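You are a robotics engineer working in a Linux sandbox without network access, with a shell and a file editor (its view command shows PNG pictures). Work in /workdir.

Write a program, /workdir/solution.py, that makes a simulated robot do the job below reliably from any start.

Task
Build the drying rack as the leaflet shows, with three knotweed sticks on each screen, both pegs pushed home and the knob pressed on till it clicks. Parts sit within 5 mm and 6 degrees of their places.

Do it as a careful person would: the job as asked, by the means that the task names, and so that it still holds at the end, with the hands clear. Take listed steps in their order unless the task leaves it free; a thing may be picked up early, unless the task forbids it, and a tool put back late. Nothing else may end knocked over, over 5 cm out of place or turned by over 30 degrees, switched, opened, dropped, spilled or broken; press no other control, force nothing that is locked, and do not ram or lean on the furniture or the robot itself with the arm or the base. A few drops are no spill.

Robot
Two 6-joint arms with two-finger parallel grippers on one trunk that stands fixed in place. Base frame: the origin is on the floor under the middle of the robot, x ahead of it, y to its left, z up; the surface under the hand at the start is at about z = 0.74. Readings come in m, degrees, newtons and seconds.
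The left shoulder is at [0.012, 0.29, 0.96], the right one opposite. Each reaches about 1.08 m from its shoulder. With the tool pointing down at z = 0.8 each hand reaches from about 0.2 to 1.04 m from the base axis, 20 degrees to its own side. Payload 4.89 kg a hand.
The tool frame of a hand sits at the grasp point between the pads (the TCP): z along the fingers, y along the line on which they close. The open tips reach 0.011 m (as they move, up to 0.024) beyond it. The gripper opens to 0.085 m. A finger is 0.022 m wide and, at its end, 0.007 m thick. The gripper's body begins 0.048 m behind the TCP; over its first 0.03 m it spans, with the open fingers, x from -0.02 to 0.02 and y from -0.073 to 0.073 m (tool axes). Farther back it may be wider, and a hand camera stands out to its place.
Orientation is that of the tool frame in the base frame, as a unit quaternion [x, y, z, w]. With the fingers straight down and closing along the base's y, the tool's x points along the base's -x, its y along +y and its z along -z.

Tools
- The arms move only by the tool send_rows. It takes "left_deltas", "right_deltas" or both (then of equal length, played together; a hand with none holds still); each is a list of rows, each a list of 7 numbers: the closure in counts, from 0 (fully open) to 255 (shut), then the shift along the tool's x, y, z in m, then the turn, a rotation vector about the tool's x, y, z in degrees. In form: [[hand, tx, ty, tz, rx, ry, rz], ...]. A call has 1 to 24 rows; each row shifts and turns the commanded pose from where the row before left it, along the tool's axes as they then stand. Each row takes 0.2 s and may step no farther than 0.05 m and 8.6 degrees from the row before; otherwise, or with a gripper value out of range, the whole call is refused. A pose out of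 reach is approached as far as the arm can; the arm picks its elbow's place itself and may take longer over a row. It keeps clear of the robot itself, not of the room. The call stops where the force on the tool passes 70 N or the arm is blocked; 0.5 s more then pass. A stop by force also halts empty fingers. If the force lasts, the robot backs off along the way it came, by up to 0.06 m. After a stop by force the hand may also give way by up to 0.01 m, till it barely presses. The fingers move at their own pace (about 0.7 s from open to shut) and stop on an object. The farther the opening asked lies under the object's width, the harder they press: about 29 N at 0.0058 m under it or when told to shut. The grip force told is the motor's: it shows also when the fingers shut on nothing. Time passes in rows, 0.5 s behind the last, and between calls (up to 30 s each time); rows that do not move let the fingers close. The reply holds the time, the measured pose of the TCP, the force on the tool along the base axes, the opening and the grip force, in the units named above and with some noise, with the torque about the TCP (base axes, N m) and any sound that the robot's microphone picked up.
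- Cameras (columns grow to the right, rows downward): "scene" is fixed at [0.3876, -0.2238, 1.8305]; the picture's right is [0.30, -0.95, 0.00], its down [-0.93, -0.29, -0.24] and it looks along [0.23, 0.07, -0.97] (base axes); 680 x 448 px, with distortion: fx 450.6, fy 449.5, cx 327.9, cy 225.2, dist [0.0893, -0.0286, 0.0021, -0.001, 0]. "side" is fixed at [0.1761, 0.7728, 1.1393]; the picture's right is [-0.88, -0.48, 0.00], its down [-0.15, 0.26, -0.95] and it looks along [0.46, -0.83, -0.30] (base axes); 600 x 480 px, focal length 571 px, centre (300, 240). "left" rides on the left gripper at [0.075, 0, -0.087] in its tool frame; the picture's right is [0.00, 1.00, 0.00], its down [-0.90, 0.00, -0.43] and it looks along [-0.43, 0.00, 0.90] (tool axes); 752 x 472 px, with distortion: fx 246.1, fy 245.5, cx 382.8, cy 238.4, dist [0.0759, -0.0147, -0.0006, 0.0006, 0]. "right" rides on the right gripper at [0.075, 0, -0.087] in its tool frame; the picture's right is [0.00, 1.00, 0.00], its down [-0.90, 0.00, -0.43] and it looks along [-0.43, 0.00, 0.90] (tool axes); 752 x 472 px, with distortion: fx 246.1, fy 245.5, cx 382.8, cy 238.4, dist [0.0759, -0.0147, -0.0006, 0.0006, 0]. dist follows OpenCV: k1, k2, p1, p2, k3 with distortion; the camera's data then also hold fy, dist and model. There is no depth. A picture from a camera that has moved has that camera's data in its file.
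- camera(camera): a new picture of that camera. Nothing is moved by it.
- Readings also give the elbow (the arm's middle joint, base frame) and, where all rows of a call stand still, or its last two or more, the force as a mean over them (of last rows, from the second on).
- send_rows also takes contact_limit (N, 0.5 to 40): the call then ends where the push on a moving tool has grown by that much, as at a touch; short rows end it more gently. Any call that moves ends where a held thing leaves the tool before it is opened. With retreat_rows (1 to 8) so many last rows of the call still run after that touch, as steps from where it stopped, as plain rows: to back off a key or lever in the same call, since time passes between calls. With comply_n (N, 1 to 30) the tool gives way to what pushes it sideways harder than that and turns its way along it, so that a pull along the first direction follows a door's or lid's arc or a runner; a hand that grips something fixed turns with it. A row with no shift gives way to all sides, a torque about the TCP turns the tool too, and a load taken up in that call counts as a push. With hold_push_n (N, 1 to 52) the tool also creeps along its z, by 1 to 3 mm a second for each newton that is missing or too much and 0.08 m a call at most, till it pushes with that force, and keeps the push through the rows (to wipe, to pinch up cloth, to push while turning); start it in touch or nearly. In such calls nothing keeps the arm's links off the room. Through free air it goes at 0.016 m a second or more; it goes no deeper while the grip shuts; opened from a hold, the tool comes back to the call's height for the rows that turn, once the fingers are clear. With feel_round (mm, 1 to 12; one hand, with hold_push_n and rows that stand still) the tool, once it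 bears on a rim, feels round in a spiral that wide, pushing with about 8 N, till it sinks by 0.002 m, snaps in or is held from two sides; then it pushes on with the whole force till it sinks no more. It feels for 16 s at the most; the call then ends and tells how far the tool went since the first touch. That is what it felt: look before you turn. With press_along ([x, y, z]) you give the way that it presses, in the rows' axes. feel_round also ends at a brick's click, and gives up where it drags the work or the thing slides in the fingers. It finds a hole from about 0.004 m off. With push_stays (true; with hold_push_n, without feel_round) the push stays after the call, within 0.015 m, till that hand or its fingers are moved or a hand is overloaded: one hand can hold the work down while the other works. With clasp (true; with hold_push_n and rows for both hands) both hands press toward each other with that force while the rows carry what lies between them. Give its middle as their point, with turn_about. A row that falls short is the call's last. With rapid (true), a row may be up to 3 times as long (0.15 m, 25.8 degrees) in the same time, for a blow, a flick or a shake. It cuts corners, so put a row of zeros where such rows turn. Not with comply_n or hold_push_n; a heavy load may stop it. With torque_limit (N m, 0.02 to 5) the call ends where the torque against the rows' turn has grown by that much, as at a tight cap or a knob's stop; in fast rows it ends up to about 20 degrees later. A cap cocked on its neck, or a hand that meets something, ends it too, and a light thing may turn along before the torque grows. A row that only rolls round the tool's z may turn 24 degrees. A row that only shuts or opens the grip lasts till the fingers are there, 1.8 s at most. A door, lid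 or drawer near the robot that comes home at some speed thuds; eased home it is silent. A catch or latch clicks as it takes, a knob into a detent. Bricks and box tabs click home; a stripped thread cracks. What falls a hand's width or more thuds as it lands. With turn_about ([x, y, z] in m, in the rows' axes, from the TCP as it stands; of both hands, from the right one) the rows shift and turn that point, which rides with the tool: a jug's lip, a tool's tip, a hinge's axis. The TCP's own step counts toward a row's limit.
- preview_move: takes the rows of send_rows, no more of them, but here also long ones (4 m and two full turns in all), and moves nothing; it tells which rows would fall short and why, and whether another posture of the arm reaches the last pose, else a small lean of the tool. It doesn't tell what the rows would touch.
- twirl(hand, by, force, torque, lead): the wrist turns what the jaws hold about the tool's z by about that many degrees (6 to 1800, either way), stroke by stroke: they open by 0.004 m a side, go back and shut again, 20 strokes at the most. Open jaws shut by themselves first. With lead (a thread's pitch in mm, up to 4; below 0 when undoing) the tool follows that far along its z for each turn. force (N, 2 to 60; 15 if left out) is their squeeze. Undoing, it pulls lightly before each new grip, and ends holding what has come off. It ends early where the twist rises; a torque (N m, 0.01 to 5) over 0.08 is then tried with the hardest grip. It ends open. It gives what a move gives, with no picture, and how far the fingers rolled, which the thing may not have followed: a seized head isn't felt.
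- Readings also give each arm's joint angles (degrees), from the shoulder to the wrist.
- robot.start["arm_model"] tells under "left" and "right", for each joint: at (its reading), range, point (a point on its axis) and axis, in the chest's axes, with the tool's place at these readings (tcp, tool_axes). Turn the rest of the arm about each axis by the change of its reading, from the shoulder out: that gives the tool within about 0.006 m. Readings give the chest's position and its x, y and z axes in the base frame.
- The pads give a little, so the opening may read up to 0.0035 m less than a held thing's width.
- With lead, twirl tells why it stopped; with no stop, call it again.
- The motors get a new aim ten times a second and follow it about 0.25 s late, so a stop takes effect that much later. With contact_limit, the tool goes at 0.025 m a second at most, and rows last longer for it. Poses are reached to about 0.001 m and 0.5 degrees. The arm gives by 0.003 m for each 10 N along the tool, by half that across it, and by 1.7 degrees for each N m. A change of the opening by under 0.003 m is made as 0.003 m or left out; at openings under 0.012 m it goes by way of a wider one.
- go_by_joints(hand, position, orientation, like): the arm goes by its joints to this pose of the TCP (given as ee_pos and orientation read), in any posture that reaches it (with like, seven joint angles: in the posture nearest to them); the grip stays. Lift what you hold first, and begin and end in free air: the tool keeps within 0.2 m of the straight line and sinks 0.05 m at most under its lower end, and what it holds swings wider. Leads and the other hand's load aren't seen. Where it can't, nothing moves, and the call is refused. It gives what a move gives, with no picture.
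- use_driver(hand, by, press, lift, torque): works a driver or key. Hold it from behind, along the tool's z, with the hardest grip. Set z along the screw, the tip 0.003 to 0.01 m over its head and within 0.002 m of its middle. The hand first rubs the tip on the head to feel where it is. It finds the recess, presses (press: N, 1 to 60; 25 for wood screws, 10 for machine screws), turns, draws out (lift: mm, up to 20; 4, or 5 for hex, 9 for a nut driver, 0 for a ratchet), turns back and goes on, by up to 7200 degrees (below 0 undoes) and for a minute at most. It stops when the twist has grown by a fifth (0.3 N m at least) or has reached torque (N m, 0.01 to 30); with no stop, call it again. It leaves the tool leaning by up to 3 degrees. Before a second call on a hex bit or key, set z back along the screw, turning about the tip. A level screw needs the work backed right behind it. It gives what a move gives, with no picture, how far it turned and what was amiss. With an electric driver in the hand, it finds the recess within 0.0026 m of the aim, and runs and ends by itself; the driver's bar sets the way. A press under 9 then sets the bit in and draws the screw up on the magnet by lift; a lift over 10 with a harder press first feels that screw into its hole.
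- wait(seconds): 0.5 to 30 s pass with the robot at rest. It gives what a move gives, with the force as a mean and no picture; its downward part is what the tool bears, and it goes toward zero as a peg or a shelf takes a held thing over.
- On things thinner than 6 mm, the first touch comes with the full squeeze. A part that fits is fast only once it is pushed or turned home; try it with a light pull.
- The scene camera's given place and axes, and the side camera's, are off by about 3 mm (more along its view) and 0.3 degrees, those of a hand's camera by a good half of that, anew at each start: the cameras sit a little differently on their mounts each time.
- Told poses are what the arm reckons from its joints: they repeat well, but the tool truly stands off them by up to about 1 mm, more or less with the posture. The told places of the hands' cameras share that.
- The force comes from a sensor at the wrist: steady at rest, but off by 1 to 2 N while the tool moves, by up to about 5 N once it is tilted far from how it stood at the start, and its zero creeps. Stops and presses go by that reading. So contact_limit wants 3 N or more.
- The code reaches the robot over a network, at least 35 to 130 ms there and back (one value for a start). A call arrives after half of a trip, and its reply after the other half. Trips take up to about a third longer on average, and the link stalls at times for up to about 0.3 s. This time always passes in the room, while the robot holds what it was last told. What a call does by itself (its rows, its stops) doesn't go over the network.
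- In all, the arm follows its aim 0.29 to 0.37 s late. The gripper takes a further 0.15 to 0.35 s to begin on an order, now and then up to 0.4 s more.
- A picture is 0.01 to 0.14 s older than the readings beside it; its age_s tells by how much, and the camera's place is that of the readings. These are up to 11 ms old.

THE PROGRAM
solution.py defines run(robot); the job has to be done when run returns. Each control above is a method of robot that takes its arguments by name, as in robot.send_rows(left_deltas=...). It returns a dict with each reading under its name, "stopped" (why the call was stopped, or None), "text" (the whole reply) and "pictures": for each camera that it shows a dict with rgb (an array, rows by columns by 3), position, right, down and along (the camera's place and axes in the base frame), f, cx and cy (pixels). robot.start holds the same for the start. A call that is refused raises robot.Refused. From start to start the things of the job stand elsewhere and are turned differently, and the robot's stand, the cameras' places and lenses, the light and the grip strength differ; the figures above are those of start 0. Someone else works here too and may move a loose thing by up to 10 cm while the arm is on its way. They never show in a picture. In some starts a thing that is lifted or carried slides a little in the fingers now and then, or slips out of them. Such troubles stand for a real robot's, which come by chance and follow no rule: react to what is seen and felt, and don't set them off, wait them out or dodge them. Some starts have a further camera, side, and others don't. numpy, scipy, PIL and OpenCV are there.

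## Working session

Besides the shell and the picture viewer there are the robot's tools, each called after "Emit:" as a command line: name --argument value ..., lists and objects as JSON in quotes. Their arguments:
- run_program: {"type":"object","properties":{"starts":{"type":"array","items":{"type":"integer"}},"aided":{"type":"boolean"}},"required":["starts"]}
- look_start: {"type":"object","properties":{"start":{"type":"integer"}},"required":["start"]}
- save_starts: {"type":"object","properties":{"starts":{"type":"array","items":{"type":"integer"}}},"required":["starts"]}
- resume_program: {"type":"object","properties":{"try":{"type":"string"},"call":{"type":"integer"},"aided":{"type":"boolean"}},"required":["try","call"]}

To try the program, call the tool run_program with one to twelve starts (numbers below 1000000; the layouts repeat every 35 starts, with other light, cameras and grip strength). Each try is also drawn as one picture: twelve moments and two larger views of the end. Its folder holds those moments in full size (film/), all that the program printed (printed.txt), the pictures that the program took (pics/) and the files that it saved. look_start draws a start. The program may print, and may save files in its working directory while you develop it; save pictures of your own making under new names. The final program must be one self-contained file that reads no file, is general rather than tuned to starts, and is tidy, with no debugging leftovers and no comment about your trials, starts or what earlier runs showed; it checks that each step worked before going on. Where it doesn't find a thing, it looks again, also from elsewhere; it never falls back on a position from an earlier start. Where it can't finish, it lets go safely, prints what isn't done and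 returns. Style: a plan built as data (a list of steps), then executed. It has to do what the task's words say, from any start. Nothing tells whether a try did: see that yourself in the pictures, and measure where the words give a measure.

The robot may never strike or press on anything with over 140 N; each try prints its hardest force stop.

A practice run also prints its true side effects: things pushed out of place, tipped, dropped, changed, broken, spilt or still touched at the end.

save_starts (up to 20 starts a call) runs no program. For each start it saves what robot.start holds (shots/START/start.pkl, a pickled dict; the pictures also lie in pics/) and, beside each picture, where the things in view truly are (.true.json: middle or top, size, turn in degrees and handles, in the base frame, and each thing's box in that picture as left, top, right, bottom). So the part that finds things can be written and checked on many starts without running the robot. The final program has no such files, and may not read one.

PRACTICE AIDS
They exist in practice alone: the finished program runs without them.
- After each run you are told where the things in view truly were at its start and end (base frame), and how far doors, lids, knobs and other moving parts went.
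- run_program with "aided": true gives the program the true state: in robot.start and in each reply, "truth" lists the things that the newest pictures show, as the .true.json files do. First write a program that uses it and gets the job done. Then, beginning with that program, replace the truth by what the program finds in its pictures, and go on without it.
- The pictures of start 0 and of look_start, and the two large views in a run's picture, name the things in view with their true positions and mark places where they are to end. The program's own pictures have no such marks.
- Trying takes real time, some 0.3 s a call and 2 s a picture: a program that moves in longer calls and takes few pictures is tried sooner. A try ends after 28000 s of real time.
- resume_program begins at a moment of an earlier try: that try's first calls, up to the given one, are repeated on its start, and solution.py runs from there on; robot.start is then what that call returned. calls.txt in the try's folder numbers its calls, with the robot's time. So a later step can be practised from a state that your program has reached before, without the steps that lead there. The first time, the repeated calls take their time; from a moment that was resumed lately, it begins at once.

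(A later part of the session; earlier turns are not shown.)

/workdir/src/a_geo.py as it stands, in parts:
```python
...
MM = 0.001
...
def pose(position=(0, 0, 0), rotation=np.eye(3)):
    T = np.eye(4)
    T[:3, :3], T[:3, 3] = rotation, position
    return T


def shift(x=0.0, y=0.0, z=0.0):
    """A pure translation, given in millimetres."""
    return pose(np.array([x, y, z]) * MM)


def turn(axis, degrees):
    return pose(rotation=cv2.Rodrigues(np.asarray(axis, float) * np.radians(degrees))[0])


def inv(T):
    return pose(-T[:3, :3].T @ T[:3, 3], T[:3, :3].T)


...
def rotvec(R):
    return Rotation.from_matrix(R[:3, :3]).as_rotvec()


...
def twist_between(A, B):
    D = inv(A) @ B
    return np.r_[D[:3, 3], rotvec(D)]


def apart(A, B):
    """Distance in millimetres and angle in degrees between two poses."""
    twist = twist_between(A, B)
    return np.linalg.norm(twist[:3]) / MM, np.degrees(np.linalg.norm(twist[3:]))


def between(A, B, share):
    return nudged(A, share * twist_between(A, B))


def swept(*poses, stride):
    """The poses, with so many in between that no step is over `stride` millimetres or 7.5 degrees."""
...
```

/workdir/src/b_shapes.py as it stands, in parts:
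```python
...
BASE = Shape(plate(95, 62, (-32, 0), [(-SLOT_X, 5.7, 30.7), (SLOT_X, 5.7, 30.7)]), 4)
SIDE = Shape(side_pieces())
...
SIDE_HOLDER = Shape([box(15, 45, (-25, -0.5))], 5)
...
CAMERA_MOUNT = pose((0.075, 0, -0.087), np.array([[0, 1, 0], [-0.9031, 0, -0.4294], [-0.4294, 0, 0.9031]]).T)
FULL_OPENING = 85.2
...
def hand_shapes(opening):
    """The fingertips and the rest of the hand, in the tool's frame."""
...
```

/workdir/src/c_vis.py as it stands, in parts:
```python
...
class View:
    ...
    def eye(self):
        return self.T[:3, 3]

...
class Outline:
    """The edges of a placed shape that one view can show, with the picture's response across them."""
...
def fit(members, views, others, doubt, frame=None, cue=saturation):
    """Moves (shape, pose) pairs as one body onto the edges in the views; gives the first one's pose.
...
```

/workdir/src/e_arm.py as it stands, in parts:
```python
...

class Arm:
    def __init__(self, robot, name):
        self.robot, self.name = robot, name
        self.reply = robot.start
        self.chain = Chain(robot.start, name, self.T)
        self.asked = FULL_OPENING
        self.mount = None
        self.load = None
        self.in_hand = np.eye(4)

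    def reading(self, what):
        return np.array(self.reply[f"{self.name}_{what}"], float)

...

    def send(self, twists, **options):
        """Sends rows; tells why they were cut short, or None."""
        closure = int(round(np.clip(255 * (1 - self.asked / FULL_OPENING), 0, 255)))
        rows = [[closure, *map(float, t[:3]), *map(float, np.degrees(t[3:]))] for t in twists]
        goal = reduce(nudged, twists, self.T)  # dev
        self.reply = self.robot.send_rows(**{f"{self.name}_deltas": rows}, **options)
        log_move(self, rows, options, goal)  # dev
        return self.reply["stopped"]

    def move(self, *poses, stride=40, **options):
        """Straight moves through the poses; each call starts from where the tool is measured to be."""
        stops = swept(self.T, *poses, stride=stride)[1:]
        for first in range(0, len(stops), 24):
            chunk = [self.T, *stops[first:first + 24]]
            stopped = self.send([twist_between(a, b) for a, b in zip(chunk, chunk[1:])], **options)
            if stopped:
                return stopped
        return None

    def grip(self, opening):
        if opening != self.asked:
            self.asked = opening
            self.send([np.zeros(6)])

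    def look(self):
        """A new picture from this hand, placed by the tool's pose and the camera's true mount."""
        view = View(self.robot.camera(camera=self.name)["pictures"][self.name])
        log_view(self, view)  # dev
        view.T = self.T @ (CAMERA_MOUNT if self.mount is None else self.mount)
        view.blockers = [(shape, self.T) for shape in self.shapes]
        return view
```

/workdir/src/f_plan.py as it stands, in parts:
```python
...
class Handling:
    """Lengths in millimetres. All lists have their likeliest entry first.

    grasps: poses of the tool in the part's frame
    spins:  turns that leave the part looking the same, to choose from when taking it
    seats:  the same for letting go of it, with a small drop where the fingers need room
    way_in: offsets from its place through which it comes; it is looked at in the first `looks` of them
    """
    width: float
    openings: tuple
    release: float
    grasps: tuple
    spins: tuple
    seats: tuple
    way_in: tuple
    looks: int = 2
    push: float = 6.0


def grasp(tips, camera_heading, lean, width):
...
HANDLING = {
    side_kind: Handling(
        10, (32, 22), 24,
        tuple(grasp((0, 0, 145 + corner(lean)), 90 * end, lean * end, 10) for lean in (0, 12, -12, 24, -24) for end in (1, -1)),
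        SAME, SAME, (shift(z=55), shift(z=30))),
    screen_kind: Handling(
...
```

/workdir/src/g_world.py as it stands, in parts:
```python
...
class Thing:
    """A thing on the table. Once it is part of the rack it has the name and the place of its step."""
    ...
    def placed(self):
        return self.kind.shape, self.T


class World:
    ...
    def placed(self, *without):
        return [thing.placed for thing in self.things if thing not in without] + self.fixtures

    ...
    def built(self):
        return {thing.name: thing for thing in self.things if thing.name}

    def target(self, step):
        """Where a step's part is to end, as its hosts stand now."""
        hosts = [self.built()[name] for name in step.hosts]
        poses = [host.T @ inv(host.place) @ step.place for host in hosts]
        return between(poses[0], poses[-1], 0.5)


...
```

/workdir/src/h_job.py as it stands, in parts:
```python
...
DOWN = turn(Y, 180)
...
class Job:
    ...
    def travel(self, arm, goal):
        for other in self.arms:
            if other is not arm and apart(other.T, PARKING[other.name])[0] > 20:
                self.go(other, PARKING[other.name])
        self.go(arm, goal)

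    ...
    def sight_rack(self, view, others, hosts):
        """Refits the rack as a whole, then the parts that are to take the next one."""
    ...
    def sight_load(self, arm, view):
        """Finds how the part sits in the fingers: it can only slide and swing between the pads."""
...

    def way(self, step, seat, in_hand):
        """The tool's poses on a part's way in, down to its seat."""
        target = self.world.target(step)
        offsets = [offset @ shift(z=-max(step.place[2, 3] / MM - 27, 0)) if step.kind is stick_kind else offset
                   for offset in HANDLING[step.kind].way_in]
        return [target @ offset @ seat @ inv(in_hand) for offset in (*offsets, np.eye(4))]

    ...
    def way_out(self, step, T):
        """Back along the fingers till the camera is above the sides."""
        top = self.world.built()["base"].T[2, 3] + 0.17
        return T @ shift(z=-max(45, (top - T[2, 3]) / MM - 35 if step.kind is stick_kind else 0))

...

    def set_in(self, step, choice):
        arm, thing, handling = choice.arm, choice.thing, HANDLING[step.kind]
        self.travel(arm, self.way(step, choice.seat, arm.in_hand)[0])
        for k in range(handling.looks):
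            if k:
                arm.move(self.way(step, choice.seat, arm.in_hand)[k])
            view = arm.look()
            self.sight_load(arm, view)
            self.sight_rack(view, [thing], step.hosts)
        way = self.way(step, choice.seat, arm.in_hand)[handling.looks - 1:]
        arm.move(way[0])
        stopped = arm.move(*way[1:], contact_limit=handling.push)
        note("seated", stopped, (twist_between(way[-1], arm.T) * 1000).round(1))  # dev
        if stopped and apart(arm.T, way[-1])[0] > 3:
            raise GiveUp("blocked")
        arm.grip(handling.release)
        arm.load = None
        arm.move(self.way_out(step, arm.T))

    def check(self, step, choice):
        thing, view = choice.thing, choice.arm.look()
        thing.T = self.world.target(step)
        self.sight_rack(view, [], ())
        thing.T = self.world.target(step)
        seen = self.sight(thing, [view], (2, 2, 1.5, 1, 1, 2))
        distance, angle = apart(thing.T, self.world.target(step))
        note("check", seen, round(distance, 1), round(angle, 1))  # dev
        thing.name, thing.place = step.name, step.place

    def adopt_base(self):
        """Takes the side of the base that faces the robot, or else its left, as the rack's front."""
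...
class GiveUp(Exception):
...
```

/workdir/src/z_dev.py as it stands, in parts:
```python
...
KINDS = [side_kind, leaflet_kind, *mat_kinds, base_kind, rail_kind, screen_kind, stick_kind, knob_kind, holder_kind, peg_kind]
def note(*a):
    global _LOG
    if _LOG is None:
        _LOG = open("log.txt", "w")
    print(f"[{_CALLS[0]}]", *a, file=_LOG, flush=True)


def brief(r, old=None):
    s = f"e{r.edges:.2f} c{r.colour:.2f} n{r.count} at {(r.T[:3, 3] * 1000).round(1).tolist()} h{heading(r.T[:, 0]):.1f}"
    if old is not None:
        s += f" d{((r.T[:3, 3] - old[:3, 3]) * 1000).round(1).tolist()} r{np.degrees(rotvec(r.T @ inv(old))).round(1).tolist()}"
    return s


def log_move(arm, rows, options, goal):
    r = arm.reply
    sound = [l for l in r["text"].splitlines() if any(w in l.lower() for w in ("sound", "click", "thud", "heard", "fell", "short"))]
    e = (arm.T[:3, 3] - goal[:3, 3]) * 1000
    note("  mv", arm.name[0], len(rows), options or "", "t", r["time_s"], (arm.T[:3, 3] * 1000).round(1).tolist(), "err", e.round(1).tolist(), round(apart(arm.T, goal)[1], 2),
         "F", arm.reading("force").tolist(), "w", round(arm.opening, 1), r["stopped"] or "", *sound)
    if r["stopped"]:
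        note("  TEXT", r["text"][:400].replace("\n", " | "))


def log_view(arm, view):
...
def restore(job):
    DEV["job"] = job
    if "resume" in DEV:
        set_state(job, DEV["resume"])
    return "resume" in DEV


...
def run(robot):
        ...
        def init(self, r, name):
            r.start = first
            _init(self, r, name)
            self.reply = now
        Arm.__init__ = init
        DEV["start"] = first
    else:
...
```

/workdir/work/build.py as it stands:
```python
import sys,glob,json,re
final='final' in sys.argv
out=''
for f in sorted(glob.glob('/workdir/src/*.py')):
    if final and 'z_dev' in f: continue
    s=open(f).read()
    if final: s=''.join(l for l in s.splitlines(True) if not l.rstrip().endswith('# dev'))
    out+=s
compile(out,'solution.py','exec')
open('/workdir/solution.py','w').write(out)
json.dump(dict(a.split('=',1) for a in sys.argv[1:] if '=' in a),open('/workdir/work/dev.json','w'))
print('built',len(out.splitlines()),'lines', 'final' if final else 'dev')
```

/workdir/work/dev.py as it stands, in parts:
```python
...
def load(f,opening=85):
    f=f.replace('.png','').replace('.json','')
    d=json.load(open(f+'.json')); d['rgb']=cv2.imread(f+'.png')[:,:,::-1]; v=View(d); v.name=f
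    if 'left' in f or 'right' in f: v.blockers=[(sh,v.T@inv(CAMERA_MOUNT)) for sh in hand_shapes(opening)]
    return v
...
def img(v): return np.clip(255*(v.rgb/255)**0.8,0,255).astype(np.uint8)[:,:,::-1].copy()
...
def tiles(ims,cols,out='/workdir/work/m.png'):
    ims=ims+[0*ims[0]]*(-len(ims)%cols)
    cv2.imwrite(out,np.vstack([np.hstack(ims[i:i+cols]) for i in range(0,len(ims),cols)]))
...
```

View /workdir/work/m.png

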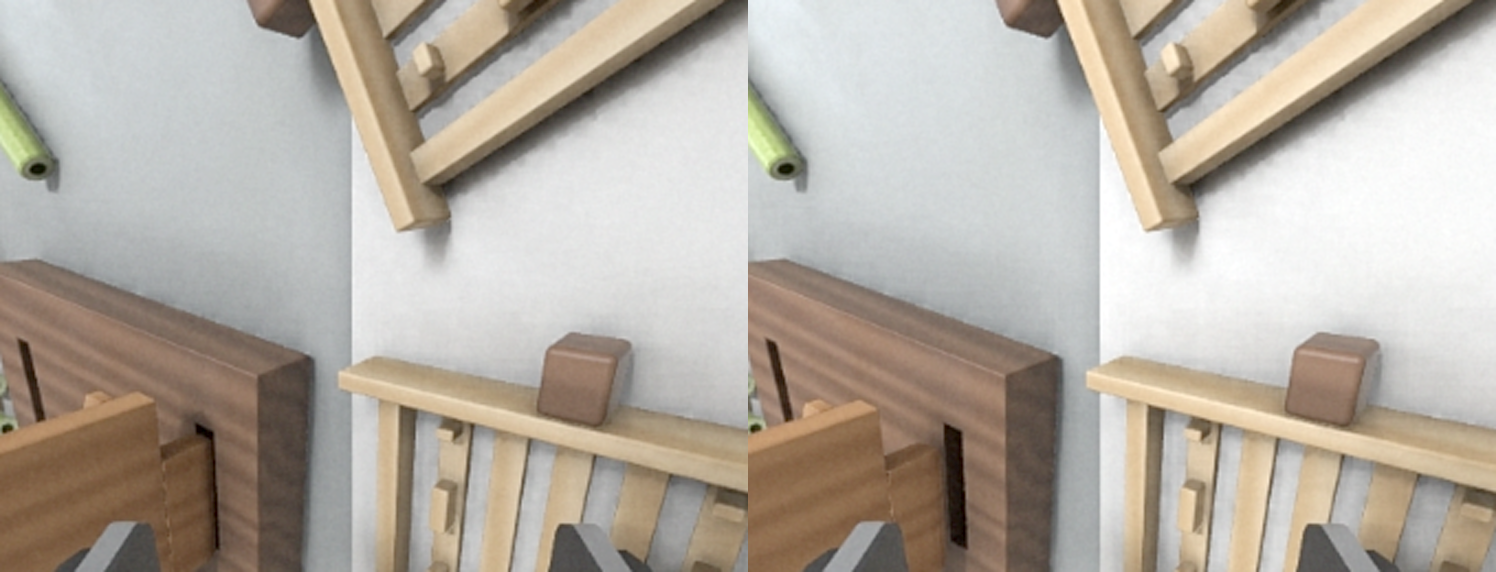

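```bash
cd /workdir && cat >> work/dev.py <<'E'
def records(run):
    out=[]
    with open(f'/workdir/runs/{run}/views.pkl','rb') as f:
        while True:
            try: out.append(pickle.load(f))
            except EOFError: break
    pics=sorted(p for p in glob.glob(f'/workdir/runs/{run}/pics/*.png') if '000_' not in p and ('left' in p or 'right' in p))
    pics=pics[len(pics)-len(out):]
    for r,p in zip(out,pics):
        r['file']=p
    return {r['call']:r for r in out}
def rview(r):
    v=load(r['file']); a=r['arms'][r['arm']=='right']
    v.told=v.T
    v.T=r['T']@(CAMERA_MOUNT if a['mount'] is None else a['mount']); v.blockers=[(s,r['T']) for s in hand_shapes(round(r['opening']))]
    return v
def rworld(r):
    w=World(); w.things=[Thing(KINDS[k],T,n,p) for k,T,n,p in r['things']]; w.fixtures+=[(SIDE_HOLDER,T) for T in r['fixtures']]
    return w
def show(T): return f"{(T[:3,3]*1000).round(1).tolist()} r{np.degrees(rotvec(T)).round(2).tolist()}"
def overlay(v,placed,box=None,scale=3,others=()):
    im=img(v)
    if box is None: box=(0,0,*v.size)
    x0,y0,x1,y1=box
    im=cv2.resize(im[y0:y1,x0:x1],None,fx=scale,fy=scale,interpolation=cv2.INTER_CUBIC)
    for k,(s,T) in enumerate(placed):
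        o=Outline(s,T,v,[*others,*placed[:k],*placed[k+1:]],3,saturation)
        for p,b in zip((o.pixels+0.5-(x0,y0))*scale-0.5,o.bare): cv2.circle(im,(int(p[0]*8),int(p[1]*8)),7,(255,0,0) if b else (0,255,255),-1,cv2.LINE_AA,3)
    return im
E
cat > work/t1.py <<'E'
exec(open('/workdir/work/dev.py').read())
A=records('010_start0'); B=records('011_start0')
w=rworld(A[32]); base=w.built()['base']; ih=A[32]['arms'][1]['in_hand']
print('mounts',[show(inv(CAMERA_MOUNT)@a['mount']) for a in A[32]['arms']])
print('in hand',show(ih))
vl=rview(B[21]); vr=rview(B[22]); TR=B[22]['T']
side=TR@ih
b=fit([(BASE,base.T)],[vl],[(SIDE,side)],(2,2,2,.5,.5,1)); print('base from left',brief(b,base.T))
b2=fit([(BASE,base.T)],[vr],[(SIDE,side)],(2,2,2,.5,.5,1)); print('base from right',brief(b2,base.T))
s=fit([(SIDE,side)],[vl],[(BASE,b.T)],(3,1,2,.5,1,1)); print('side from left',brief(s,side), 'in base',show(inv(b.T)@s.T))
s2=fit([(SIDE,side)],[vr],[(BASE,b2.T)],(3,1,2,.5,2,.3)); print('side from right',brief(s2,side), 'in base',show(inv(b2.T)@s2.T))
ims=[overlay(vl,[(SIDE,s.T),(BASE,b.T)],(200,140,400,400),3.4),overlay(vr,[(SIDE,s2.T),(BASE,b2.T)],(330,110,530,370),3.4)]
cv2.imwrite('/workdir/work/m.png',np.hstack(ims))
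E
python work/t1.py
```

```text
mounts ['[0.8, -0.6, 2.1] r[-0.0, -0.0, -0.01]', '[0.9, -0.7, 3.3] r[-0.0, 0.0, 0.0]']
in hand [-0.6, -0.2, 171.8] r[127.06, 127.09, 0.6]
base from left e0.58 c0.00 n266 at [741.8, -56.0, 770.4] h-95.8 d[0.5, -2.3, -1.6] r[-0.5, -0.4, -0.2]
base from right e0.66 c0.00 n195 at [741.5, -53.7, 771.2] h-95.5 d[0.2, 0.0, -0.9] r[0.0, -0.2, 0.0]
side from left e0.52 c0.00 n158 at [749.5, 11.3, 805.5] h-96.5 d[-0.1, -0.4, 3.0] r[0.0, 0.0, -0.5] in base [-67.6, 1.0, 35.4] r[-0.14, 0.41, -0.68]
side from right e0.57 c0.00 n132 at [750.2, 11.5, 804.7] h-95.9 d[0.6, -0.2, 2.2] r[-0.1, -0.3, 0.1] in base [-65.8, 2.4, 33.4] r[0.43, -0.12, -0.38]
```

View /workdir/work/m.png

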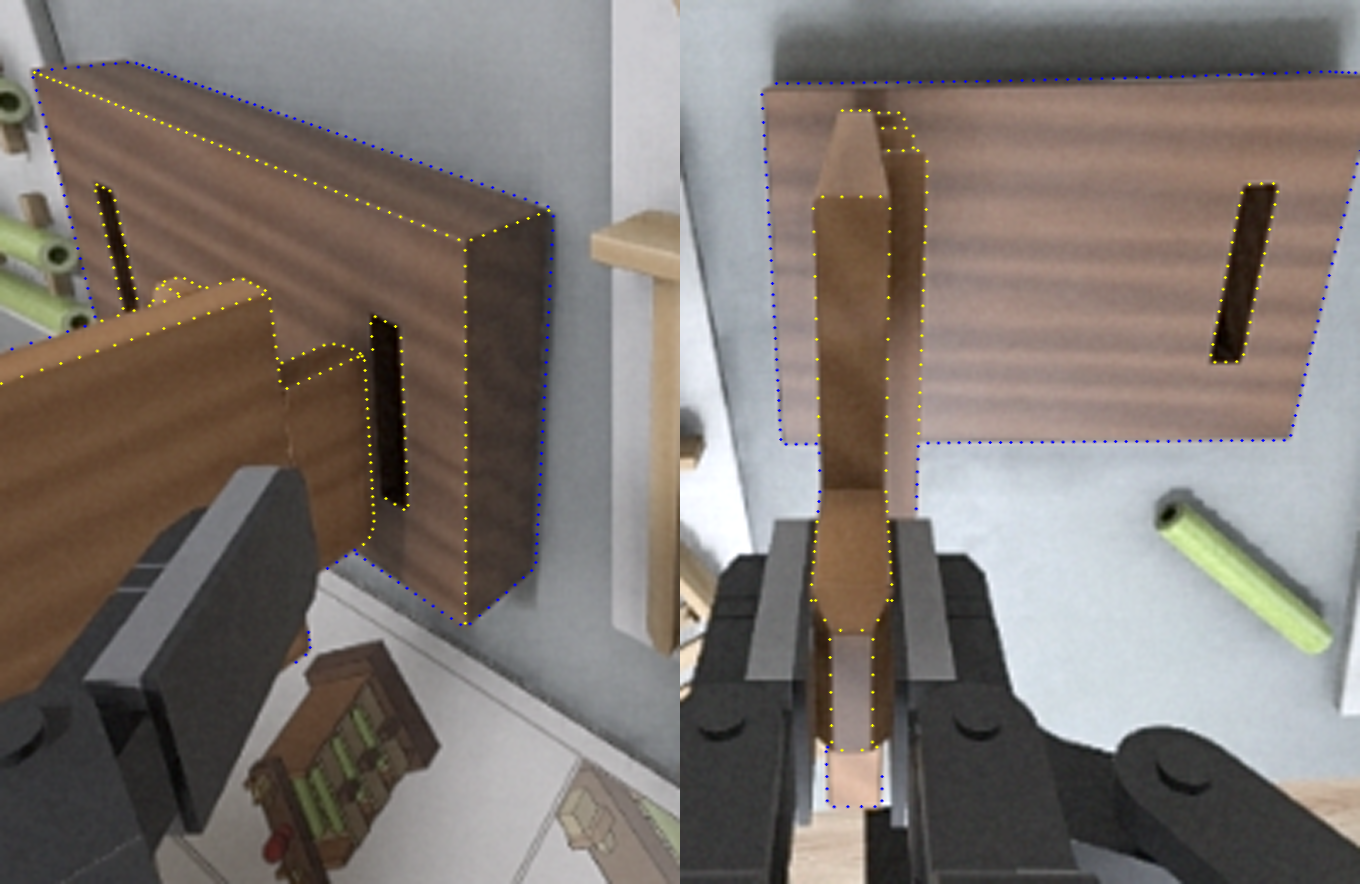

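```bash
cd /workdir && cat > work/t1.py <<'E'
exec(open('/workdir/work/dev.py').read())
A=records('010_start0'); B=records('011_start0')
w=rworld(A[32]); base=w.built()['base']; ih=A[32]['arms'][1]['in_hand']
vl=rview(B[19]);  TR=shift(z=-9.3)@B[22]['T']
side=shift(z=2.5)@TR@ih
b=fit([(BASE,base.T)],[vl],[(SIDE,side)],(2,2,2,.5,.5,1)); print('base from left',brief(b,base.T))
s=fit([(SIDE,side)],[vl],[(BASE,b.T)],(3,2,2,.5,1,1)); print('side from left',brief(s,side), 'in base',show(inv(b.T)@s.T), 'tip',show(inv(b.T)@s.T@shift(z=-24.5)))
box=(280,215,340,300)
ims=[overlay(vl,[],box,10),overlay(vl,[(SIDE,s.T),(BASE,b.T)],box,10)]
cv2.imwrite('/workdir/work/m.png',np.clip(np.hstack(ims)*1.5,0,255))
E
python work/t1.py
```

```text
base from left e0.59 c0.00 n250 at [742.0, -56.0, 770.4] h-95.9 d[0.7, -2.3, -1.7] r[-0.5, -0.3, -0.3]
side from left e0.57 c0.00 n176 at [749.8, 10.9, 795.9] h-96.4 d[0.1, -0.8, 0.2] r[-0.1, -0.0, -0.4] in base [-67.2, 0.9, 25.9] r[0.03, 0.35, -0.46] tip [-67.3, 0.9, 1.4] r[0.03, 0.35, -0.46][ WARN:0@0.557] global loadsave.cpp:1063 imwrite_ Unsupported depth image for selected encoder is fallbacked to CV_8U.
```

View /workdir/work/m.png

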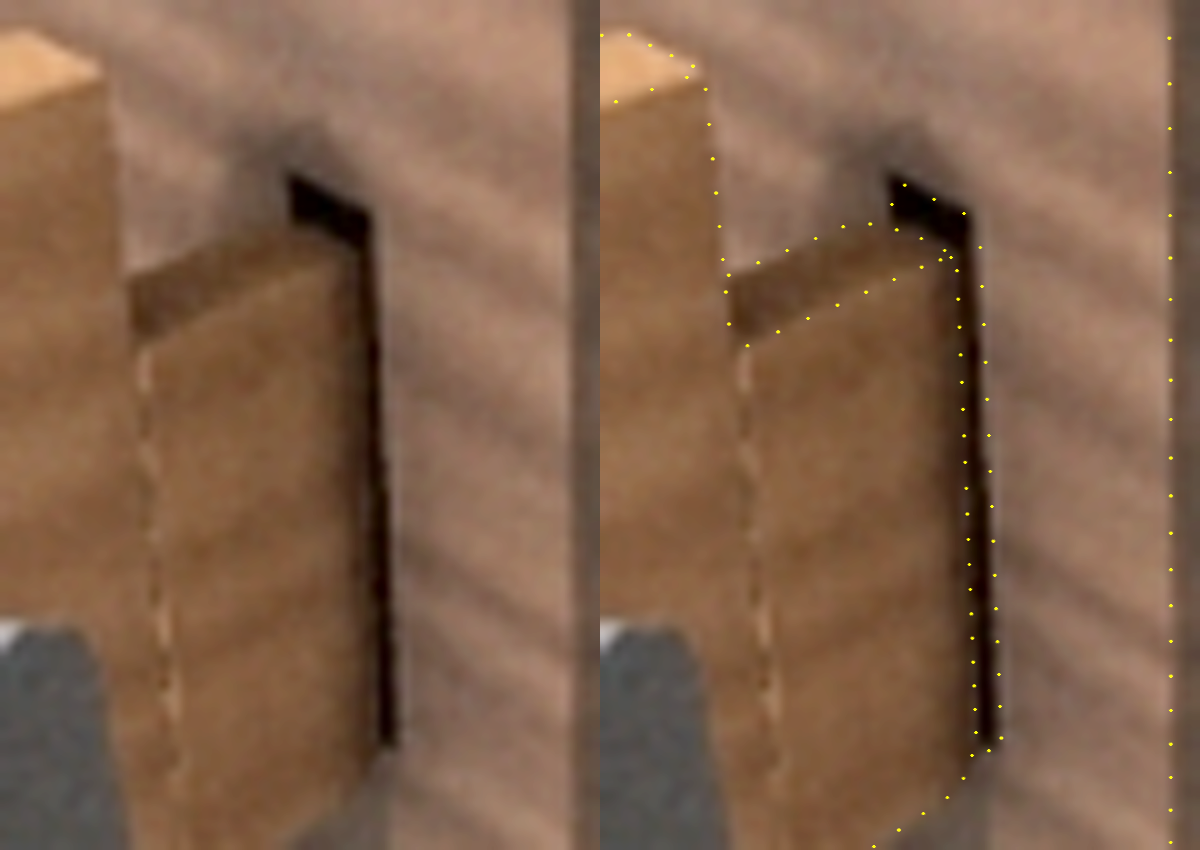

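```bash
cd /workdir && cat > work/x1.py <<'E'
job = Job(robot); restore(job)
L, R = job.arms
R.asked = 3.5
R.send([np.r_[0,0,-0.004,0,0,0]])
at = np.zeros(2)
for d in ((-1.5,0),(-3,0),(-4.5,0),(-6,0),(-2.5,1.5),(-2.5,3),(-2.5,-1.5),(-2.5,-3)):
    d = np.array(d); e = (d - at) * MM; at = d
    R.send([np.r_[e,0,0,0,0]])
    z0 = R.T[2,3]
    R.send([np.r_[0,0,0.014,0,0,0]], contact_limit=6)
    note("TRY", d, "went", round((z0 - R.T[2,3]) / MM, 1), R.reading("moment"), (R.T @ shift(z=196))[:2,3] / MM)
    R.send([np.r_[0,0,R.T[2,3] - z0,0,0,0]])
E
python work/build.py state=/workdir/runs/009_start0/state_16.pkl script=/workdir/work/x1.py
```

```text
built 1422 lines dev
```

Emit:
resume_program --try "010_start0" --call 34

```text
start 0: the program ran to its end; ended at 98 s after 25 calls; force stops 0; side effects: dr side0 is still touched; picture: runs/012_start0/film.png
truly, at the start (base frame, m): drying rack base middle [0.741, -0.054, 0.756], turned -96.0 degrees; rack side middle [0.585, -0.444, 0.848], turned -90.0 degrees; rack side middle [0.735, -0.436, 0.848], turned 90.0 degrees; top rail middle [0.619, -0.366, 0.755], turned 179.0 degrees; peeled knotweed stick middle [0.535, -0.255, 0.757], turned -90.0 degrees; peeled knotweed stick middle [0.566, -0.255, 0.757], turned -90.0 degrees; peeled knotweed stick middle [0.597, -0.255, 0.757], turned -90.0 degrees; peeled knotweed stick middle [0.628, -0.255, 0.757], turned -90.0 degrees; peeled knotweed stick middle [0.905, -0.336, 0.748], turned -36.0 degrees; peeled knotweed stick middle [0.69, -0.255, 0.757], turned -90.0 degrees; peeled knotweed stick middle [0.592, -0.142, 0.748], turned 43.0 degrees; peeled knotweed stick middle [0.752, -0.255, 0.757], turned -90.0 degrees; peeled knotweed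 stick middle [0.783, -0.255, 0.757], turned -90.0 degrees; slatted screen middle [0.556, 0.111, 0.76], turned 28.0 degrees; slatted screen middle [0.73, 0.15, 0.76], turned -90.0 degrees; slatted screen middle [0.73, 0.303, 0.76], turned -90.0 degrees
truly, at the end (base frame, m): drying rack base middle [0.741, -0.054, 0.756], turned -96.0 degrees; rack side middle [0.745, 0.011, 0.874], turned -96.0 degrees; rack side middle [0.735, -0.436, 0.848], turned 90.0 degrees; top rail middle [0.619, -0.366, 0.755], turned 179.0 degrees; peeled knotweed stick middle [0.535, -0.255, 0.757], turned -90.0 degrees; peeled knotweed stick middle [0.566, -0.255, 0.757], turned -90.0 degrees; peeled knotweed stick middle [0.597, -0.255, 0.757], turned -90.0 degrees; peeled knotweed stick middle [0.628, -0.255, 0.757], turned -90.0 degrees; peeled knotweed stick middle [0.905, -0.336, 0.748], turned -36.0 degrees; peeled knotweed stick middle [0.69, -0.255, 0.757], turned -90.0 degrees; peeled knotweed stick middle [0.592, -0.142, 0.748], turned 43.0 degrees; peeled knotweed stick middle [0.752, -0.255, 0.757], turned -90.0 degrees; peeled knotweed stick middle [0.783, -0.255, 0.757], turned -90.0 degrees; slatted screen middle [0.556, 0.111, 0.76], turned 28.0 degrees; slatted screen middle [0.73, 0.15, 0.76], turned -90.0 degrees; slatted screen middle [0.73, 0.303, 0.76], turned -90.0 degrees
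```

```bash
cd /workdir && grep -v TEXT runs/012_start0/log.txt | cut -c1-170 | grep -E "TRY|contact|END"
```

```text
[19]   mv r 1 {'contact_limit': 6} t 74.4 [747.2, 11.9, 955.0] err [-0.4, 0.6, 0.6] 0.11 F [0.2, -0.1, -0.6] w 10.1 
[19] TRY [-1.5  0. ] went 13.4 [0.03 0.11 0.04] [748.765  11.819]
[22]   mv r 1 {'contact_limit': 6} t 77.6 [745.8, 11.5, 954.0] err [0.6, -0.3, -0.8] 0.0 F [-0.1, -0.1, -0.2] w 10.1 
[22] TRY [-3  0] went 14.8 [ 0.   -0.07  0.02] [747.757  11.398]
[25]   mv r 1 {'contact_limit': 6} t 80.8 [744.6, 12.3, 965.0] err [0.2, 0.3, 9.7] 0.16 F [0.4, -0.1, 1.0] w 10.1 stopped in row 1 (right hand): the force on the tool cha
[25] TRY [-4.5  0. ] went 4.3 [ 0.05 -0.07  0.01] [745.754  11.848]
[28]   mv r 1 {'contact_limit': 6} t 84.0 [743.0, 12.9, 964.6] err [0.3, 0.3, 9.0] 0.11 F [0.5, -0.1, 0.1] w 10.1 stopped in row 1 (right hand): the force on the tool cha
[28] TRY [-6  0] went 5.0 [-0.02 -0.03  0.01] [744.133  12.056]
[31]   mv r 1 {'contact_limit': 6} t 87.1 [745.2, 10.7, 965.3] err [-0.6, -0.0, 10.0] 0.11 F [-0.4, 0.0, 1.2] w 10.1 stopped in row 1 (right hand): the force on the tool 
[31] TRY [-2.5  1.5] went 4.0 [0.   0.03 0.02] [746.333   9.856]
[34]   mv r 1 {'contact_limit': 6} t 90.3 [746.1, 9.0, 965.4] err [-0.1, -0.1, 10.0] 0.0 F [-0.3, 0.1, 0.7] w 10.1 stopped in row 1 (right hand): the force on the tool ch
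[34] TRY [-2.5  3. ] went 4.0 [-0.03 -0.04  0.02] [746.842   8.177]
[37]   mv r 1 {'contact_limit': 6} t 93.5 [746.1, 13.1, 964.3] err [0.2, -0.1, 9.6] 0.11 F [0.0, 0.2, 1.3] w 10.1 stopped in row 1 (right hand): the force on the tool cha
[37] TRY [-2.5 -1.5] went 4.4 [-0.06 -0.04  0.01] [747.233  12.256]
[40]   mv r 1 {'contact_limit': 6} t 96.6 [746.4, 15.2, 965.4] err [-0.1, 0.4, 11.2] 0.11 F [0.0, -0.1, 0.9] w 10.1 stopped in row 1 (right hand): the force on the tool c
[40] TRY [-2.5 -3. ] went 2.8 [ 0.02 -0.04  0.02] [747.533  14.356]
[41] END cpu 1 real 46
```

```bash
cd /workdir && cat > work/x1.py <<'E'
job = Job(robot); restore(job)
L, R = job.arms
A = R
C = [None]
def rep(tag):
    e = (A.T[:3,3] - C[0][:3,3]) / MM
    note("R", tag, e.round(1).tolist(), np.degrees(rotvec(A.T @ inv(C[0]))).round(2).tolist())
def rows(tag, tw, waits=1, **o):
    tw = [np.r_[np.array(t[:3]) * MM, np.radians(t[3:])] for t in tw]
    C[0] = reduce(nudged, tw, C[0])
    A.send(tw, **o); rep(tag)
    for _ in range(waits):
        A.reply = robot.wait(seconds=0.5); rep("   wait")
R.move(pose((0.7, -0.2, 1.05)) @ DOWN)
A.reply = robot.wait(seconds=1)
C[0] = A.T
rows("down30", [(0,0,30,0,0,0)], 2)
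rows("up30", [(0,0,-30,0,0,0)], 2)
rows("down30 eased", [(0,0,12,0,0,0),(0,0,12,0,0,0),(0,0,4,0,0,0),(0,0,2,0,0,0)])
rows("up30 still", [(0,0,-30,0,0,0),(0,0,0,0,0,0)])
for k in range(4): rows("x+.5", [(0.5,0,0,0,0,0)], 0)
for k in range(4): rows("y+.5", [(0,0.5,0,0,0,0)], 0)
for k in range(3): rows("x-.5,z5", [(-0.5,0,5*(-1)**k,0,0,0)], 0)
for k in range(3): rows("y-.5,z5", [(0,-0.5,-5*(-1)**k,0,0,0)], 0)
for k in range(3): rows("ry.2,z5", [(0,0,5*(-1)**k,0,0.2,0)], 0)
for k in range(3): rows("rx.2,z5", [(0,0,-5*(-1)**k,0.2,0,0)], 0)
rows("slow", [(0,0,20,0,0,0)], 1, contact_limit=6)
rows("slow", [(0,0,-20,0,0,0)], 1, contact_limit=6)
rows("long", [(3.333,2.777,0,0,0,7.333)] * 24)
rows("long back", [(-3.333,-2.777,0,0,0,-7.333)] * 24)
E
python work/build.py state=/workdir/runs/009_start0/state_16.pkl script=/workdir/work/x1.py
```

```text
built 1422 lines dev
```

Emit:
resume_program --try "009_start0" --call 16

```text
start 0: the program ran to its end; ended at 82 s after 40 calls; force stops 0; side effects: none; picture: runs/013_start0/film.png
truly, at the start (base frame, m): drying rack base middle [0.741, -0.054, 0.756], turned -96.0 degrees; rack side middle [0.585, -0.444, 0.848], turned -90.0 degrees; rack side middle [0.735, -0.436, 0.848], turned 90.0 degrees; top rail middle [0.619, -0.366, 0.755], turned 179.0 degrees; peeled knotweed stick middle [0.535, -0.255, 0.757], turned -90.0 degrees; peeled knotweed stick middle [0.566, -0.255, 0.757], turned -90.0 degrees; peeled knotweed stick middle [0.597, -0.255, 0.757], turned -90.0 degrees; peeled knotweed stick middle [0.628, -0.255, 0.757], turned -90.0 degrees; peeled knotweed stick middle [0.905, -0.336, 0.748], turned -36.0 degrees; peeled knotweed stick middle [0.69, -0.255, 0.757], turned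 -90.0 degrees; peeled knotweed stick middle [0.592, -0.142, 0.748], turned 43.0 degrees; peeled knotweed stick middle [0.752, -0.255, 0.757], turned -90.0 degrees; peeled knotweed stick middle [0.783, -0.255, 0.757], turned -90.0 degrees; slatted screen middle [0.556, 0.111, 0.76], turned 28.0 degrees; slatted screen middle [0.73, 0.15, 0.76], turned -90.0 degrees; slatted screen middle [0.73, 0.303, 0.76], turned -90.0 degrees
truly, at the end (base frame, m): drying rack base middle [0.741, -0.054, 0.756], turned -96.0 degrees; rack side middle [0.585, -0.444, 0.848], turned -90.0 degrees; rack side middle [0.735, -0.436, 0.848], turned 90.0 degrees; top rail middle [0.619, -0.366, 0.755], turned 179.0 degrees; peeled knotweed stick middle [0.535, -0.255, 0.757], turned -90.0 degrees; peeled knotweed stick middle [0.566, -0.255, 0.757], turned -90.0 degrees; peeled knotweed stick middle [0.597, -0.255, 0.757], turned -90.0 degrees; peeled knotweed stick middle [0.628, -0.255, 0.757], turned -90.0 degrees; peeled knotweed stick middle [0.905, -0.336, 0.748], turned -36.0 degrees; peeled knotweed stick middle [0.69, -0.255, 0.757], turned -90.0 degrees; peeled knotweed stick middle [0.592, -0.142, 0.748], turned 43.0 degrees; peeled knotweed stick middle [0.752, -0.255, 0.757], turned -90.0 degrees; peeled knotweed stick middle [0.783, -0.255, 0.757], turned -90.0 degrees; slatted screen middle [0.556, 0.111, 0.76], turned 28.0 degrees; slatted screen middle [0.73, 0.15, 0.76], turned -90.0 degrees; slatted screen middle [0.73, 0.303, 0.76], turned -90.0 degrees
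```

```bash
cd /workdir && grep -E "\] R |END" runs/013_start0/log.txt | cut -c1-170
```

```text
[19] R down30 [0.0, 0.0, 0.0] [0.0, 0.0, 0.0]
[20] R    wait [0.0, 0.0, 0.2] [0.0, 0.0, 0.0]
[21] R    wait [0.0, 0.0, 0.2] [0.0, 0.0, 0.0]
[22] R up30 [0.3, 0.3, 0.5] [0.0, -0.11, 0.0]
[23] R    wait [0.2, 0.3, 0.4] [0.0, 0.0, 0.0]
[24] R    wait [0.2, 0.3, 0.4] [0.0, 0.0, 0.0]
[25] R down30 eased [0.2, 0.1, 0.1] [0.0, 0.0, 0.0]
[26] R    wait [0.2, 0.1, 0.3] [0.0, 0.0, 0.0]
[27] R up30 still [0.1, 0.2, 0.4] [0.0, 0.0, 0.0]
[28] R    wait [0.1, 0.2, 0.2] [0.0, 0.0, 0.0]
[29] R x+.5 [0.6, 0.2, 0.3] [0.0, 0.0, 0.0]
[30] R x+.5 [0.1, -0.1, 0.5] [0.0, 0.0, 0.0]
[31] R x+.5 [0.6, -0.1, 0.4] [0.0, 0.0, 0.0]
[32] R x+.5 [-0.0, -0.5, 0.4] [0.0, 0.0, 0.0]
[33] R y+.5 [-0.0, -0.1, 0.6] [0.0, 0.0, 0.0]
[34] R y+.5 [-0.0, -0.6, 0.6] [0.0, 0.0, 0.0]
[35] R y+.5 [0.4, 0.4, 0.5] [0.0, 0.0, 0.0]
[36] R y+.5 [0.4, -0.1, 0.5] [0.0, 0.0, 0.0]
[37] R x-.5,z5 [-0.2, -0.3, 0.3] [0.0, 0.0, 0.0]
[38] R x-.5,z5 [-0.4, 0.1, 0.4] [0.0, 0.0, 0.0]
[39] R x-.5,z5 [-0.6, 0.0, -0.0] [0.0, 0.0, 0.0]
[40] R y-.5,z5 [-0.2, -0.5, 0.3] [0.0, 0.0, 0.0]
[41] R y-.5,z5 [-0.3, 0.1, 0.4] [0.0, 0.0, 0.0]
[42] R y-.5,z5 [0.2, -0.2, 0.5] [0.0, 0.0, 0.0]
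[43] R ry.2,z5 [0.1, -0.4, 0.5] [0.0, -0.2, 0.0]
[44] R ry.2,z5 [-0.0, -0.4, 0.0] [-0.23, 0.06, 0.0]
[45] R ry.2,z5 [0.1, -0.4, 0.9] [-0.23, -0.14, 0.0]
[46] R rx.2,z5 [0.1, -0.4, 0.3] [-0.03, -0.14, -0.0]
[47] R rx.2,z5 [0.2, -0.1, 0.2] [0.17, -0.14, -0.0]
[48] R rx.2,z5 [0.1, -0.5, 0.3] [0.03, -0.26, -0.0]
[49] R slow [-0.0, 0.1, 0.4] [0.03, -0.26, -0.0]
[50] R    wait [-0.0, 0.1, 0.1] [0.03, -0.26, -0.0]
[51] R slow [-0.4, -0.4, -0.2] [0.03, -0.26, -0.0]
[52] R    wait [-0.3, -0.3, -0.3] [0.03, -0.26, -0.0]
[53] R long [-5.7, 2.1, 0.4] [0.29, 0.26, 12.67]
[54] R    wait [-5.8, 2.2, 0.5] [0.3, 0.15, 12.78]
[55] R long back [5.6, -6.0, -0.2] [0.2, 0.16, 12.74]
[56] R    wait [5.6, -6.0, -0.3] [0.09, 0.04, 12.63]
[56] END cpu 1 real 59
```

```bash
cd /workdir && cat > work/t1.py <<'E'
exec(open('/workdir/work/dev.py').read())
A=records('010_start0'); B=records('011_start0')
ims=[]
for r in (A[30],A[32],B[22]):
    w=rworld(A[32]); base=w.built()['base']; ih=A[32]['arms'][1]['in_hand']
    v=rview(r); TR=r['T']; side=TR@ih
    b2=fit([(BASE,base.T)],[v],[(SIDE,side)],(2,2,.5,.2,.2,1))
    pads=TR@shift(z=16)
    for loose in (1.5,5):
        s2=fit([(SIDE,side)],[v],[(BASE,b2.T)],(loose,.3,loose,.3,loose,.3),pads); print('in hand',show(inv(ih)@inv(TR)@s2.T), 'tip in base',show(inv(b2.T)@s2.T@shift(z=-24.5)), round(s2.edges,2))
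    print(' tool',show(TR@inv(turn(Z,174.3)@DOWN)), 'base',show(b2.T))
    ims+=[overlay(v,[],(360,120,410,190),6),overlay(v,[(SIDE,s2.T),(BASE,b2.T)],(360,120,410,190),6)]
ims=[np.clip(i*1.4,0,255).astype(np.uint8) for i in ims]
tiles(ims[0::2]+ims[1::2],3)
E
python work/t1.py
```

```text
in hand [-0.0, -0.2, -0.3] r[0.01, 0.0, -0.02] tip in base [-67.3, -1.8, 27.1] r[-0.74, 0.37, -0.31] 0.59
in hand [-0.0, -0.2, -0.4] r[0.03, -0.0, -0.02] tip in base [-67.2, -1.8, 27.0] r[-0.72, 0.36, -0.31] 0.58
 tool [748.5, 11.3, 996.0] r[0.48, 0.43, -0.14] base [741.3, -53.7, 772.2] r[-0.04, 0.28, -95.56]
in hand [0.1, 0.2, -0.6] r[0.19, -0.04, 0.04] tip in base [-66.8, -0.7, 5.7] r[0.16, 0.1, 0.37] 0.58
in hand [0.1, -0.1, -0.5] r[0.09, -0.04, 0.04] tip in base [-66.8, -1.0, 5.8] r[0.05, 0.1, 0.37] 0.58
 tool [747.4, 11.9, 974.7] r[0.22, -0.24, 0.31] base [741.7, -53.7, 771.9] r[-0.03, 0.31, -95.73]
in hand [0.2, 0.3, 2.1] r[0.22, -0.06, 0.08] tip in base [-65.6, 2.1, 8.3] r[0.51, -0.15, -0.36] 0.56
in hand [0.2, 0.4, 2.3] r[0.21, -0.05, 0.08] tip in base [-65.7, 2.2, 8.6] r[0.51, -0.14, -0.35] 0.56
 tool [748.5, 11.5, 974.3] r[-0.03, -0.57, -0.26] base [741.7, -53.6, 771.6] r[0.01, 0.31, -95.54]
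```

View /workdir/work/m.png

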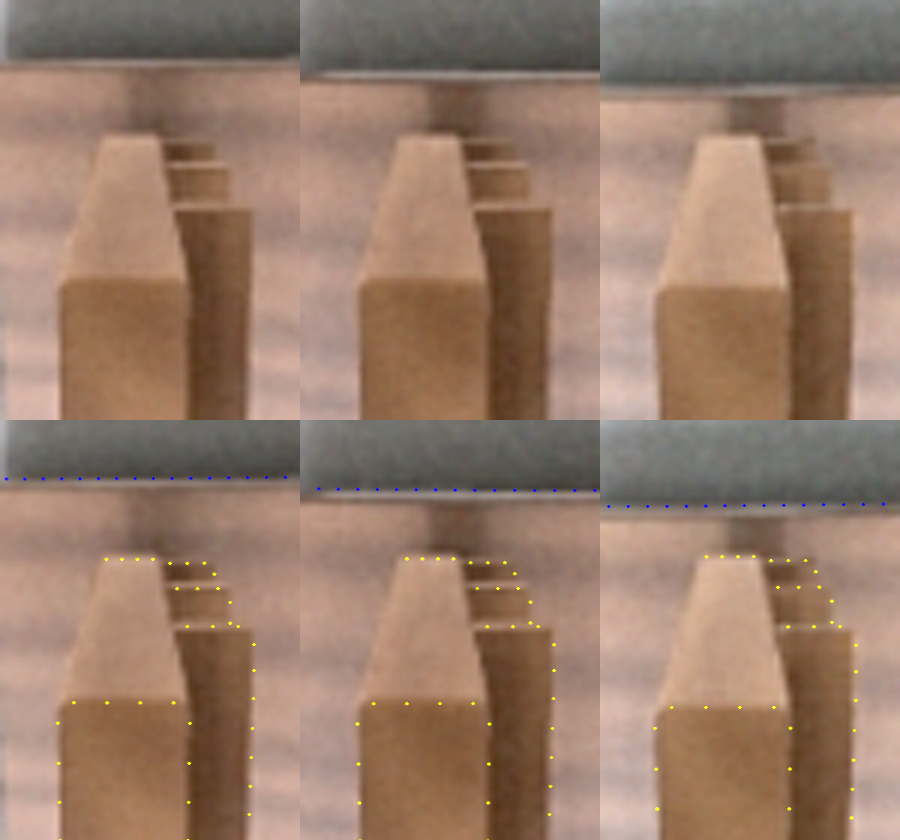

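```bash
cd /workdir
python - <<'E'
p='/workdir/src/e_arm.py'
s=open(p).read()
a=s.index('    def send(self'); b=s.index('    def grip(self')
s=s[:a]+'''    def send(self, twists, **options):
        """Sends rows; tells why they were cut short, or None."""
        closure = int(round(np.clip(255 * (1 - self.asked / FULL_OPENING), 0, 255)))
        rows = [[closure, *map(float, t[:3]), *map(float, np.degrees(t[3:]))] for t in twists]
        goal = reduce(nudged, twists, self.aim)
        self.reply = self.robot.send_rows(**{f"{self.name}_deltas": rows}, **options)
        log_move(self, rows, options, goal)  # dev
        distance, angle = apart(goal, self.T)
        self.aim = between(goal, self.T, 0.35 if distance < 1.5 and angle < 0.7 else 1)
        return self.reply["stopped"]

    def move(self, *poses, stride=40, **options):
        """Straight moves through the poses."""
        stops = swept(self.aim, *poses, stride=stride)[1:]
        for first in range(0, len(stops), 24):
            chunk = [self.aim, *stops[first:first + 24]]
            stopped = self.send([twist_between(a, b) for a, b in zip(chunk, chunk[1:])], **options)
            if stopped:
                return stopped
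        return None

'''+s[b:]
s=s.replace('        self.asked = FULL_OPENING\n','        self.aim = self.T\n        self.asked = FULL_OPENING\n')
s=s.replace('class Arm:\n','class Arm:\n    """`aim` is the pose that the arm is taken to be told; the readings scatter about it and keep it true."""\n\n')
open(p,'w').write(s)

p='/workdir/src/z_dev.py'
s=open(p).read()
s=s.replace("            self.reply = now\n","            self.reply = now\n            self.aim = self.T\n")
s=s.replace('''    if r["stopped"]:
        note("  TEXT", r["text"][:400].replace("\\n", " | "))
''','''    extra = [l for l in r["text"].splitlines() if not l.startswith(("time_s", "left_", "right_", "chest", "stopped in row"))]
    if extra:
        note("  TEXT", *extra)
''').replace('r["stopped"] or "", *sound)','"M", arm.reading("moment").tolist(), "STOP " + r["stopped"][:90] if r["stopped"] else "")')
open(p,'w').write(s)

p='/workdir/src/h_job.py'
s=open(p).read()
a=s.index('    def set_in(self'); b=s.index('    def check(self')
s=s[:a]+'''    def set_in(self, step, choice):
        arm, thing, handling = choice.arm, choice.thing, HANDLING[step.kind]

        def observe():
            view = arm.look()
            self.sight_load(arm, view)
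            self.sight_rack(view, [thing], step.hosts)

        self.travel(arm, self.way(step, choice.seat, arm.in_hand)[0])
        observe()
        for nudge in handling.nudges:
            if handling.looks > 1:
                arm.move(self.way(step, choice.seat, arm.in_hand)[1])
                observe()
            way = self.way(step, choice.seat, arm.in_hand, nudge)[handling.looks - 1:]
            arm.move(way[0])
            mouth = between(way[0], way[1], min(1, 8 / apart(way[0], way[1])[0]))
            stopped = arm.move(*swept(way[0], mouth, stride=2.1)[1:], *way[1:], contact_limit=handling.push)
            note("seated", (twist_between(way[-1], arm.T) * 1000).round(1))  # dev
            if apart(arm.T, way[-1])[0] < 3:
                break
        else:
            raise GiveUp("blocked")
        observe()  # dev
        note("INSEAT", step.name, (twist_between(self.world.target(step), thing.T) * 1000).round(1))  # dev
        arm.grip(handling.release)
        arm.load = None
        arm.move(self.way_out(step, arm.T))

'''+s[b:]
s=s.replace('def way(self, step, seat, in_hand):','def way(self, step, seat, in_hand, nudge=np.eye(4)):')
s=s.replace('return [target @ offset @ seat @ inv(in_hand) for offset in (*offsets, np.eye(4))]','return [target @ offset @ seat @ inv(in_hand) for offset in (*(nudge @ offset for offset in offsets), np.eye(4))]')
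open(p,'w').write(s)

p='/workdir/src/f_plan.py'
s=open(p).read()
s=s.replace("    push: float = 6.0\n","    push: float = 6.0\n    nudges: tuple = tuple(shift(x, y) for x, y in ((0, 0), (0, 0), (0, 1.5), (0, -1.5), (1.5, 0), (-1.5, 0)))\n")
open(p,'w').write(s)
E
python work/build.py state=/workdir/runs/009_start0/state_16.pkl "until=middle screen"
```

```text
built 1440 lines dev
```

Emit:
resume_program --try "009_start0" --call 16

```text
start 0: the program ran to its end; ended at 203 s after 80 calls; force stops 0; side effects: none; picture: runs/014_start0/film.png
truly, at the start (base frame, m): drying rack base middle [0.741, -0.054, 0.756], turned -96.0 degrees; rack side middle [0.585, -0.444, 0.848], turned -90.0 degrees; rack side middle [0.735, -0.436, 0.848], turned 90.0 degrees; top rail middle [0.619, -0.366, 0.755], turned 179.0 degrees; peeled knotweed stick middle [0.535, -0.255, 0.757], turned -90.0 degrees; peeled knotweed stick middle [0.566, -0.255, 0.757], turned -90.0 degrees; peeled knotweed stick middle [0.597, -0.255, 0.757], turned -90.0 degrees; peeled knotweed stick middle [0.628, -0.255, 0.757], turned -90.0 degrees; peeled knotweed stick middle [0.905, -0.336, 0.748], turned -36.0 degrees; peeled knotweed stick middle [0.69, -0.255, 0.757], turned -90.0 degrees; peeled knotweed stick middle [0.592, -0.142, 0.748], turned 43.0 degrees; peeled knotweed stick middle [0.752, -0.255, 0.757], turned -90.0 degrees; peeled knotweed stick middle [0.783, -0.255, 0.757], turned -90.0 degrees; slatted screen middle [0.556, 0.111, 0.76], turned 28.0 degrees; slatted screen middle [0.73, 0.15, 0.76], turned -90.0 degrees; slatted screen middle [0.73, 0.303, 0.76], turned -90.0 degrees
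truly, at the end (base frame, m): drying rack base middle [0.741, -0.054, 0.756], turned -96.0 degrees; rack side middle [0.747, 0.008, 0.846], turned -95.0 degrees; rack side middle [0.735, -0.116, 0.846], turned 84.0 degrees; top rail middle [0.619, -0.366, 0.755], turned 179.0 degrees; peeled knotweed stick middle [0.706, -0.049, 0.8], turned -95.0 degrees; peeled knotweed stick middle [0.566, -0.255, 0.757], turned -90.0 degrees; peeled knotweed stick middle [0.597, -0.255, 0.757], turned -90.0 degrees; peeled knotweed stick middle [0.628, -0.255, 0.757], turned -90.0 degrees; peeled knotweed stick middle [0.905, -0.336, 0.748], turned -36.0 degrees; peeled knotweed stick middle [0.69, -0.255, 0.757], turned -90.0 degrees; peeled knotweed stick middle [0.592, -0.142, 0.748], turned 43.0 degrees; peeled knotweed stick middle [0.752, -0.255, 0.757], turned -90.0 degrees; peeled knotweed stick middle [0.783, -0.255, 0.757], turned -90.0 degrees; slatted screen middle [0.728, -0.052, 0.799], turned -95.0 degrees; slatted screen middle [0.73, 0.15, 0.76], turned -90.0 degrees; slatted screen middle [0.73, 0.303, 0.76], turned -90.0 degrees
middle stick on the bottom screen: no stick can be taken and set in
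middle stick on the bottom screen: no stick can be taken and set in
middle stick on the bottom screen: no stick can be taken and set in
middle stick on the bottom screen: no stick can be taken and set in
middle stick on the bottom screen: no stick can be taken and set in
middle stick on the bottom screen: no stick can be taken and set in
raceback (most recent call last):
  File "solution.py", line 1434, in run
    _run(robot)
    ~~~~^^^^^^^
  File "solution.py", line 1317, in run
    job.do(step)
    ~~~~~~^^^^^^
  File "solution.py", line 1301, in do
    raise GiveUp(step.name)
<run_path>.GiveUp: middle stick on the bottom screen
```

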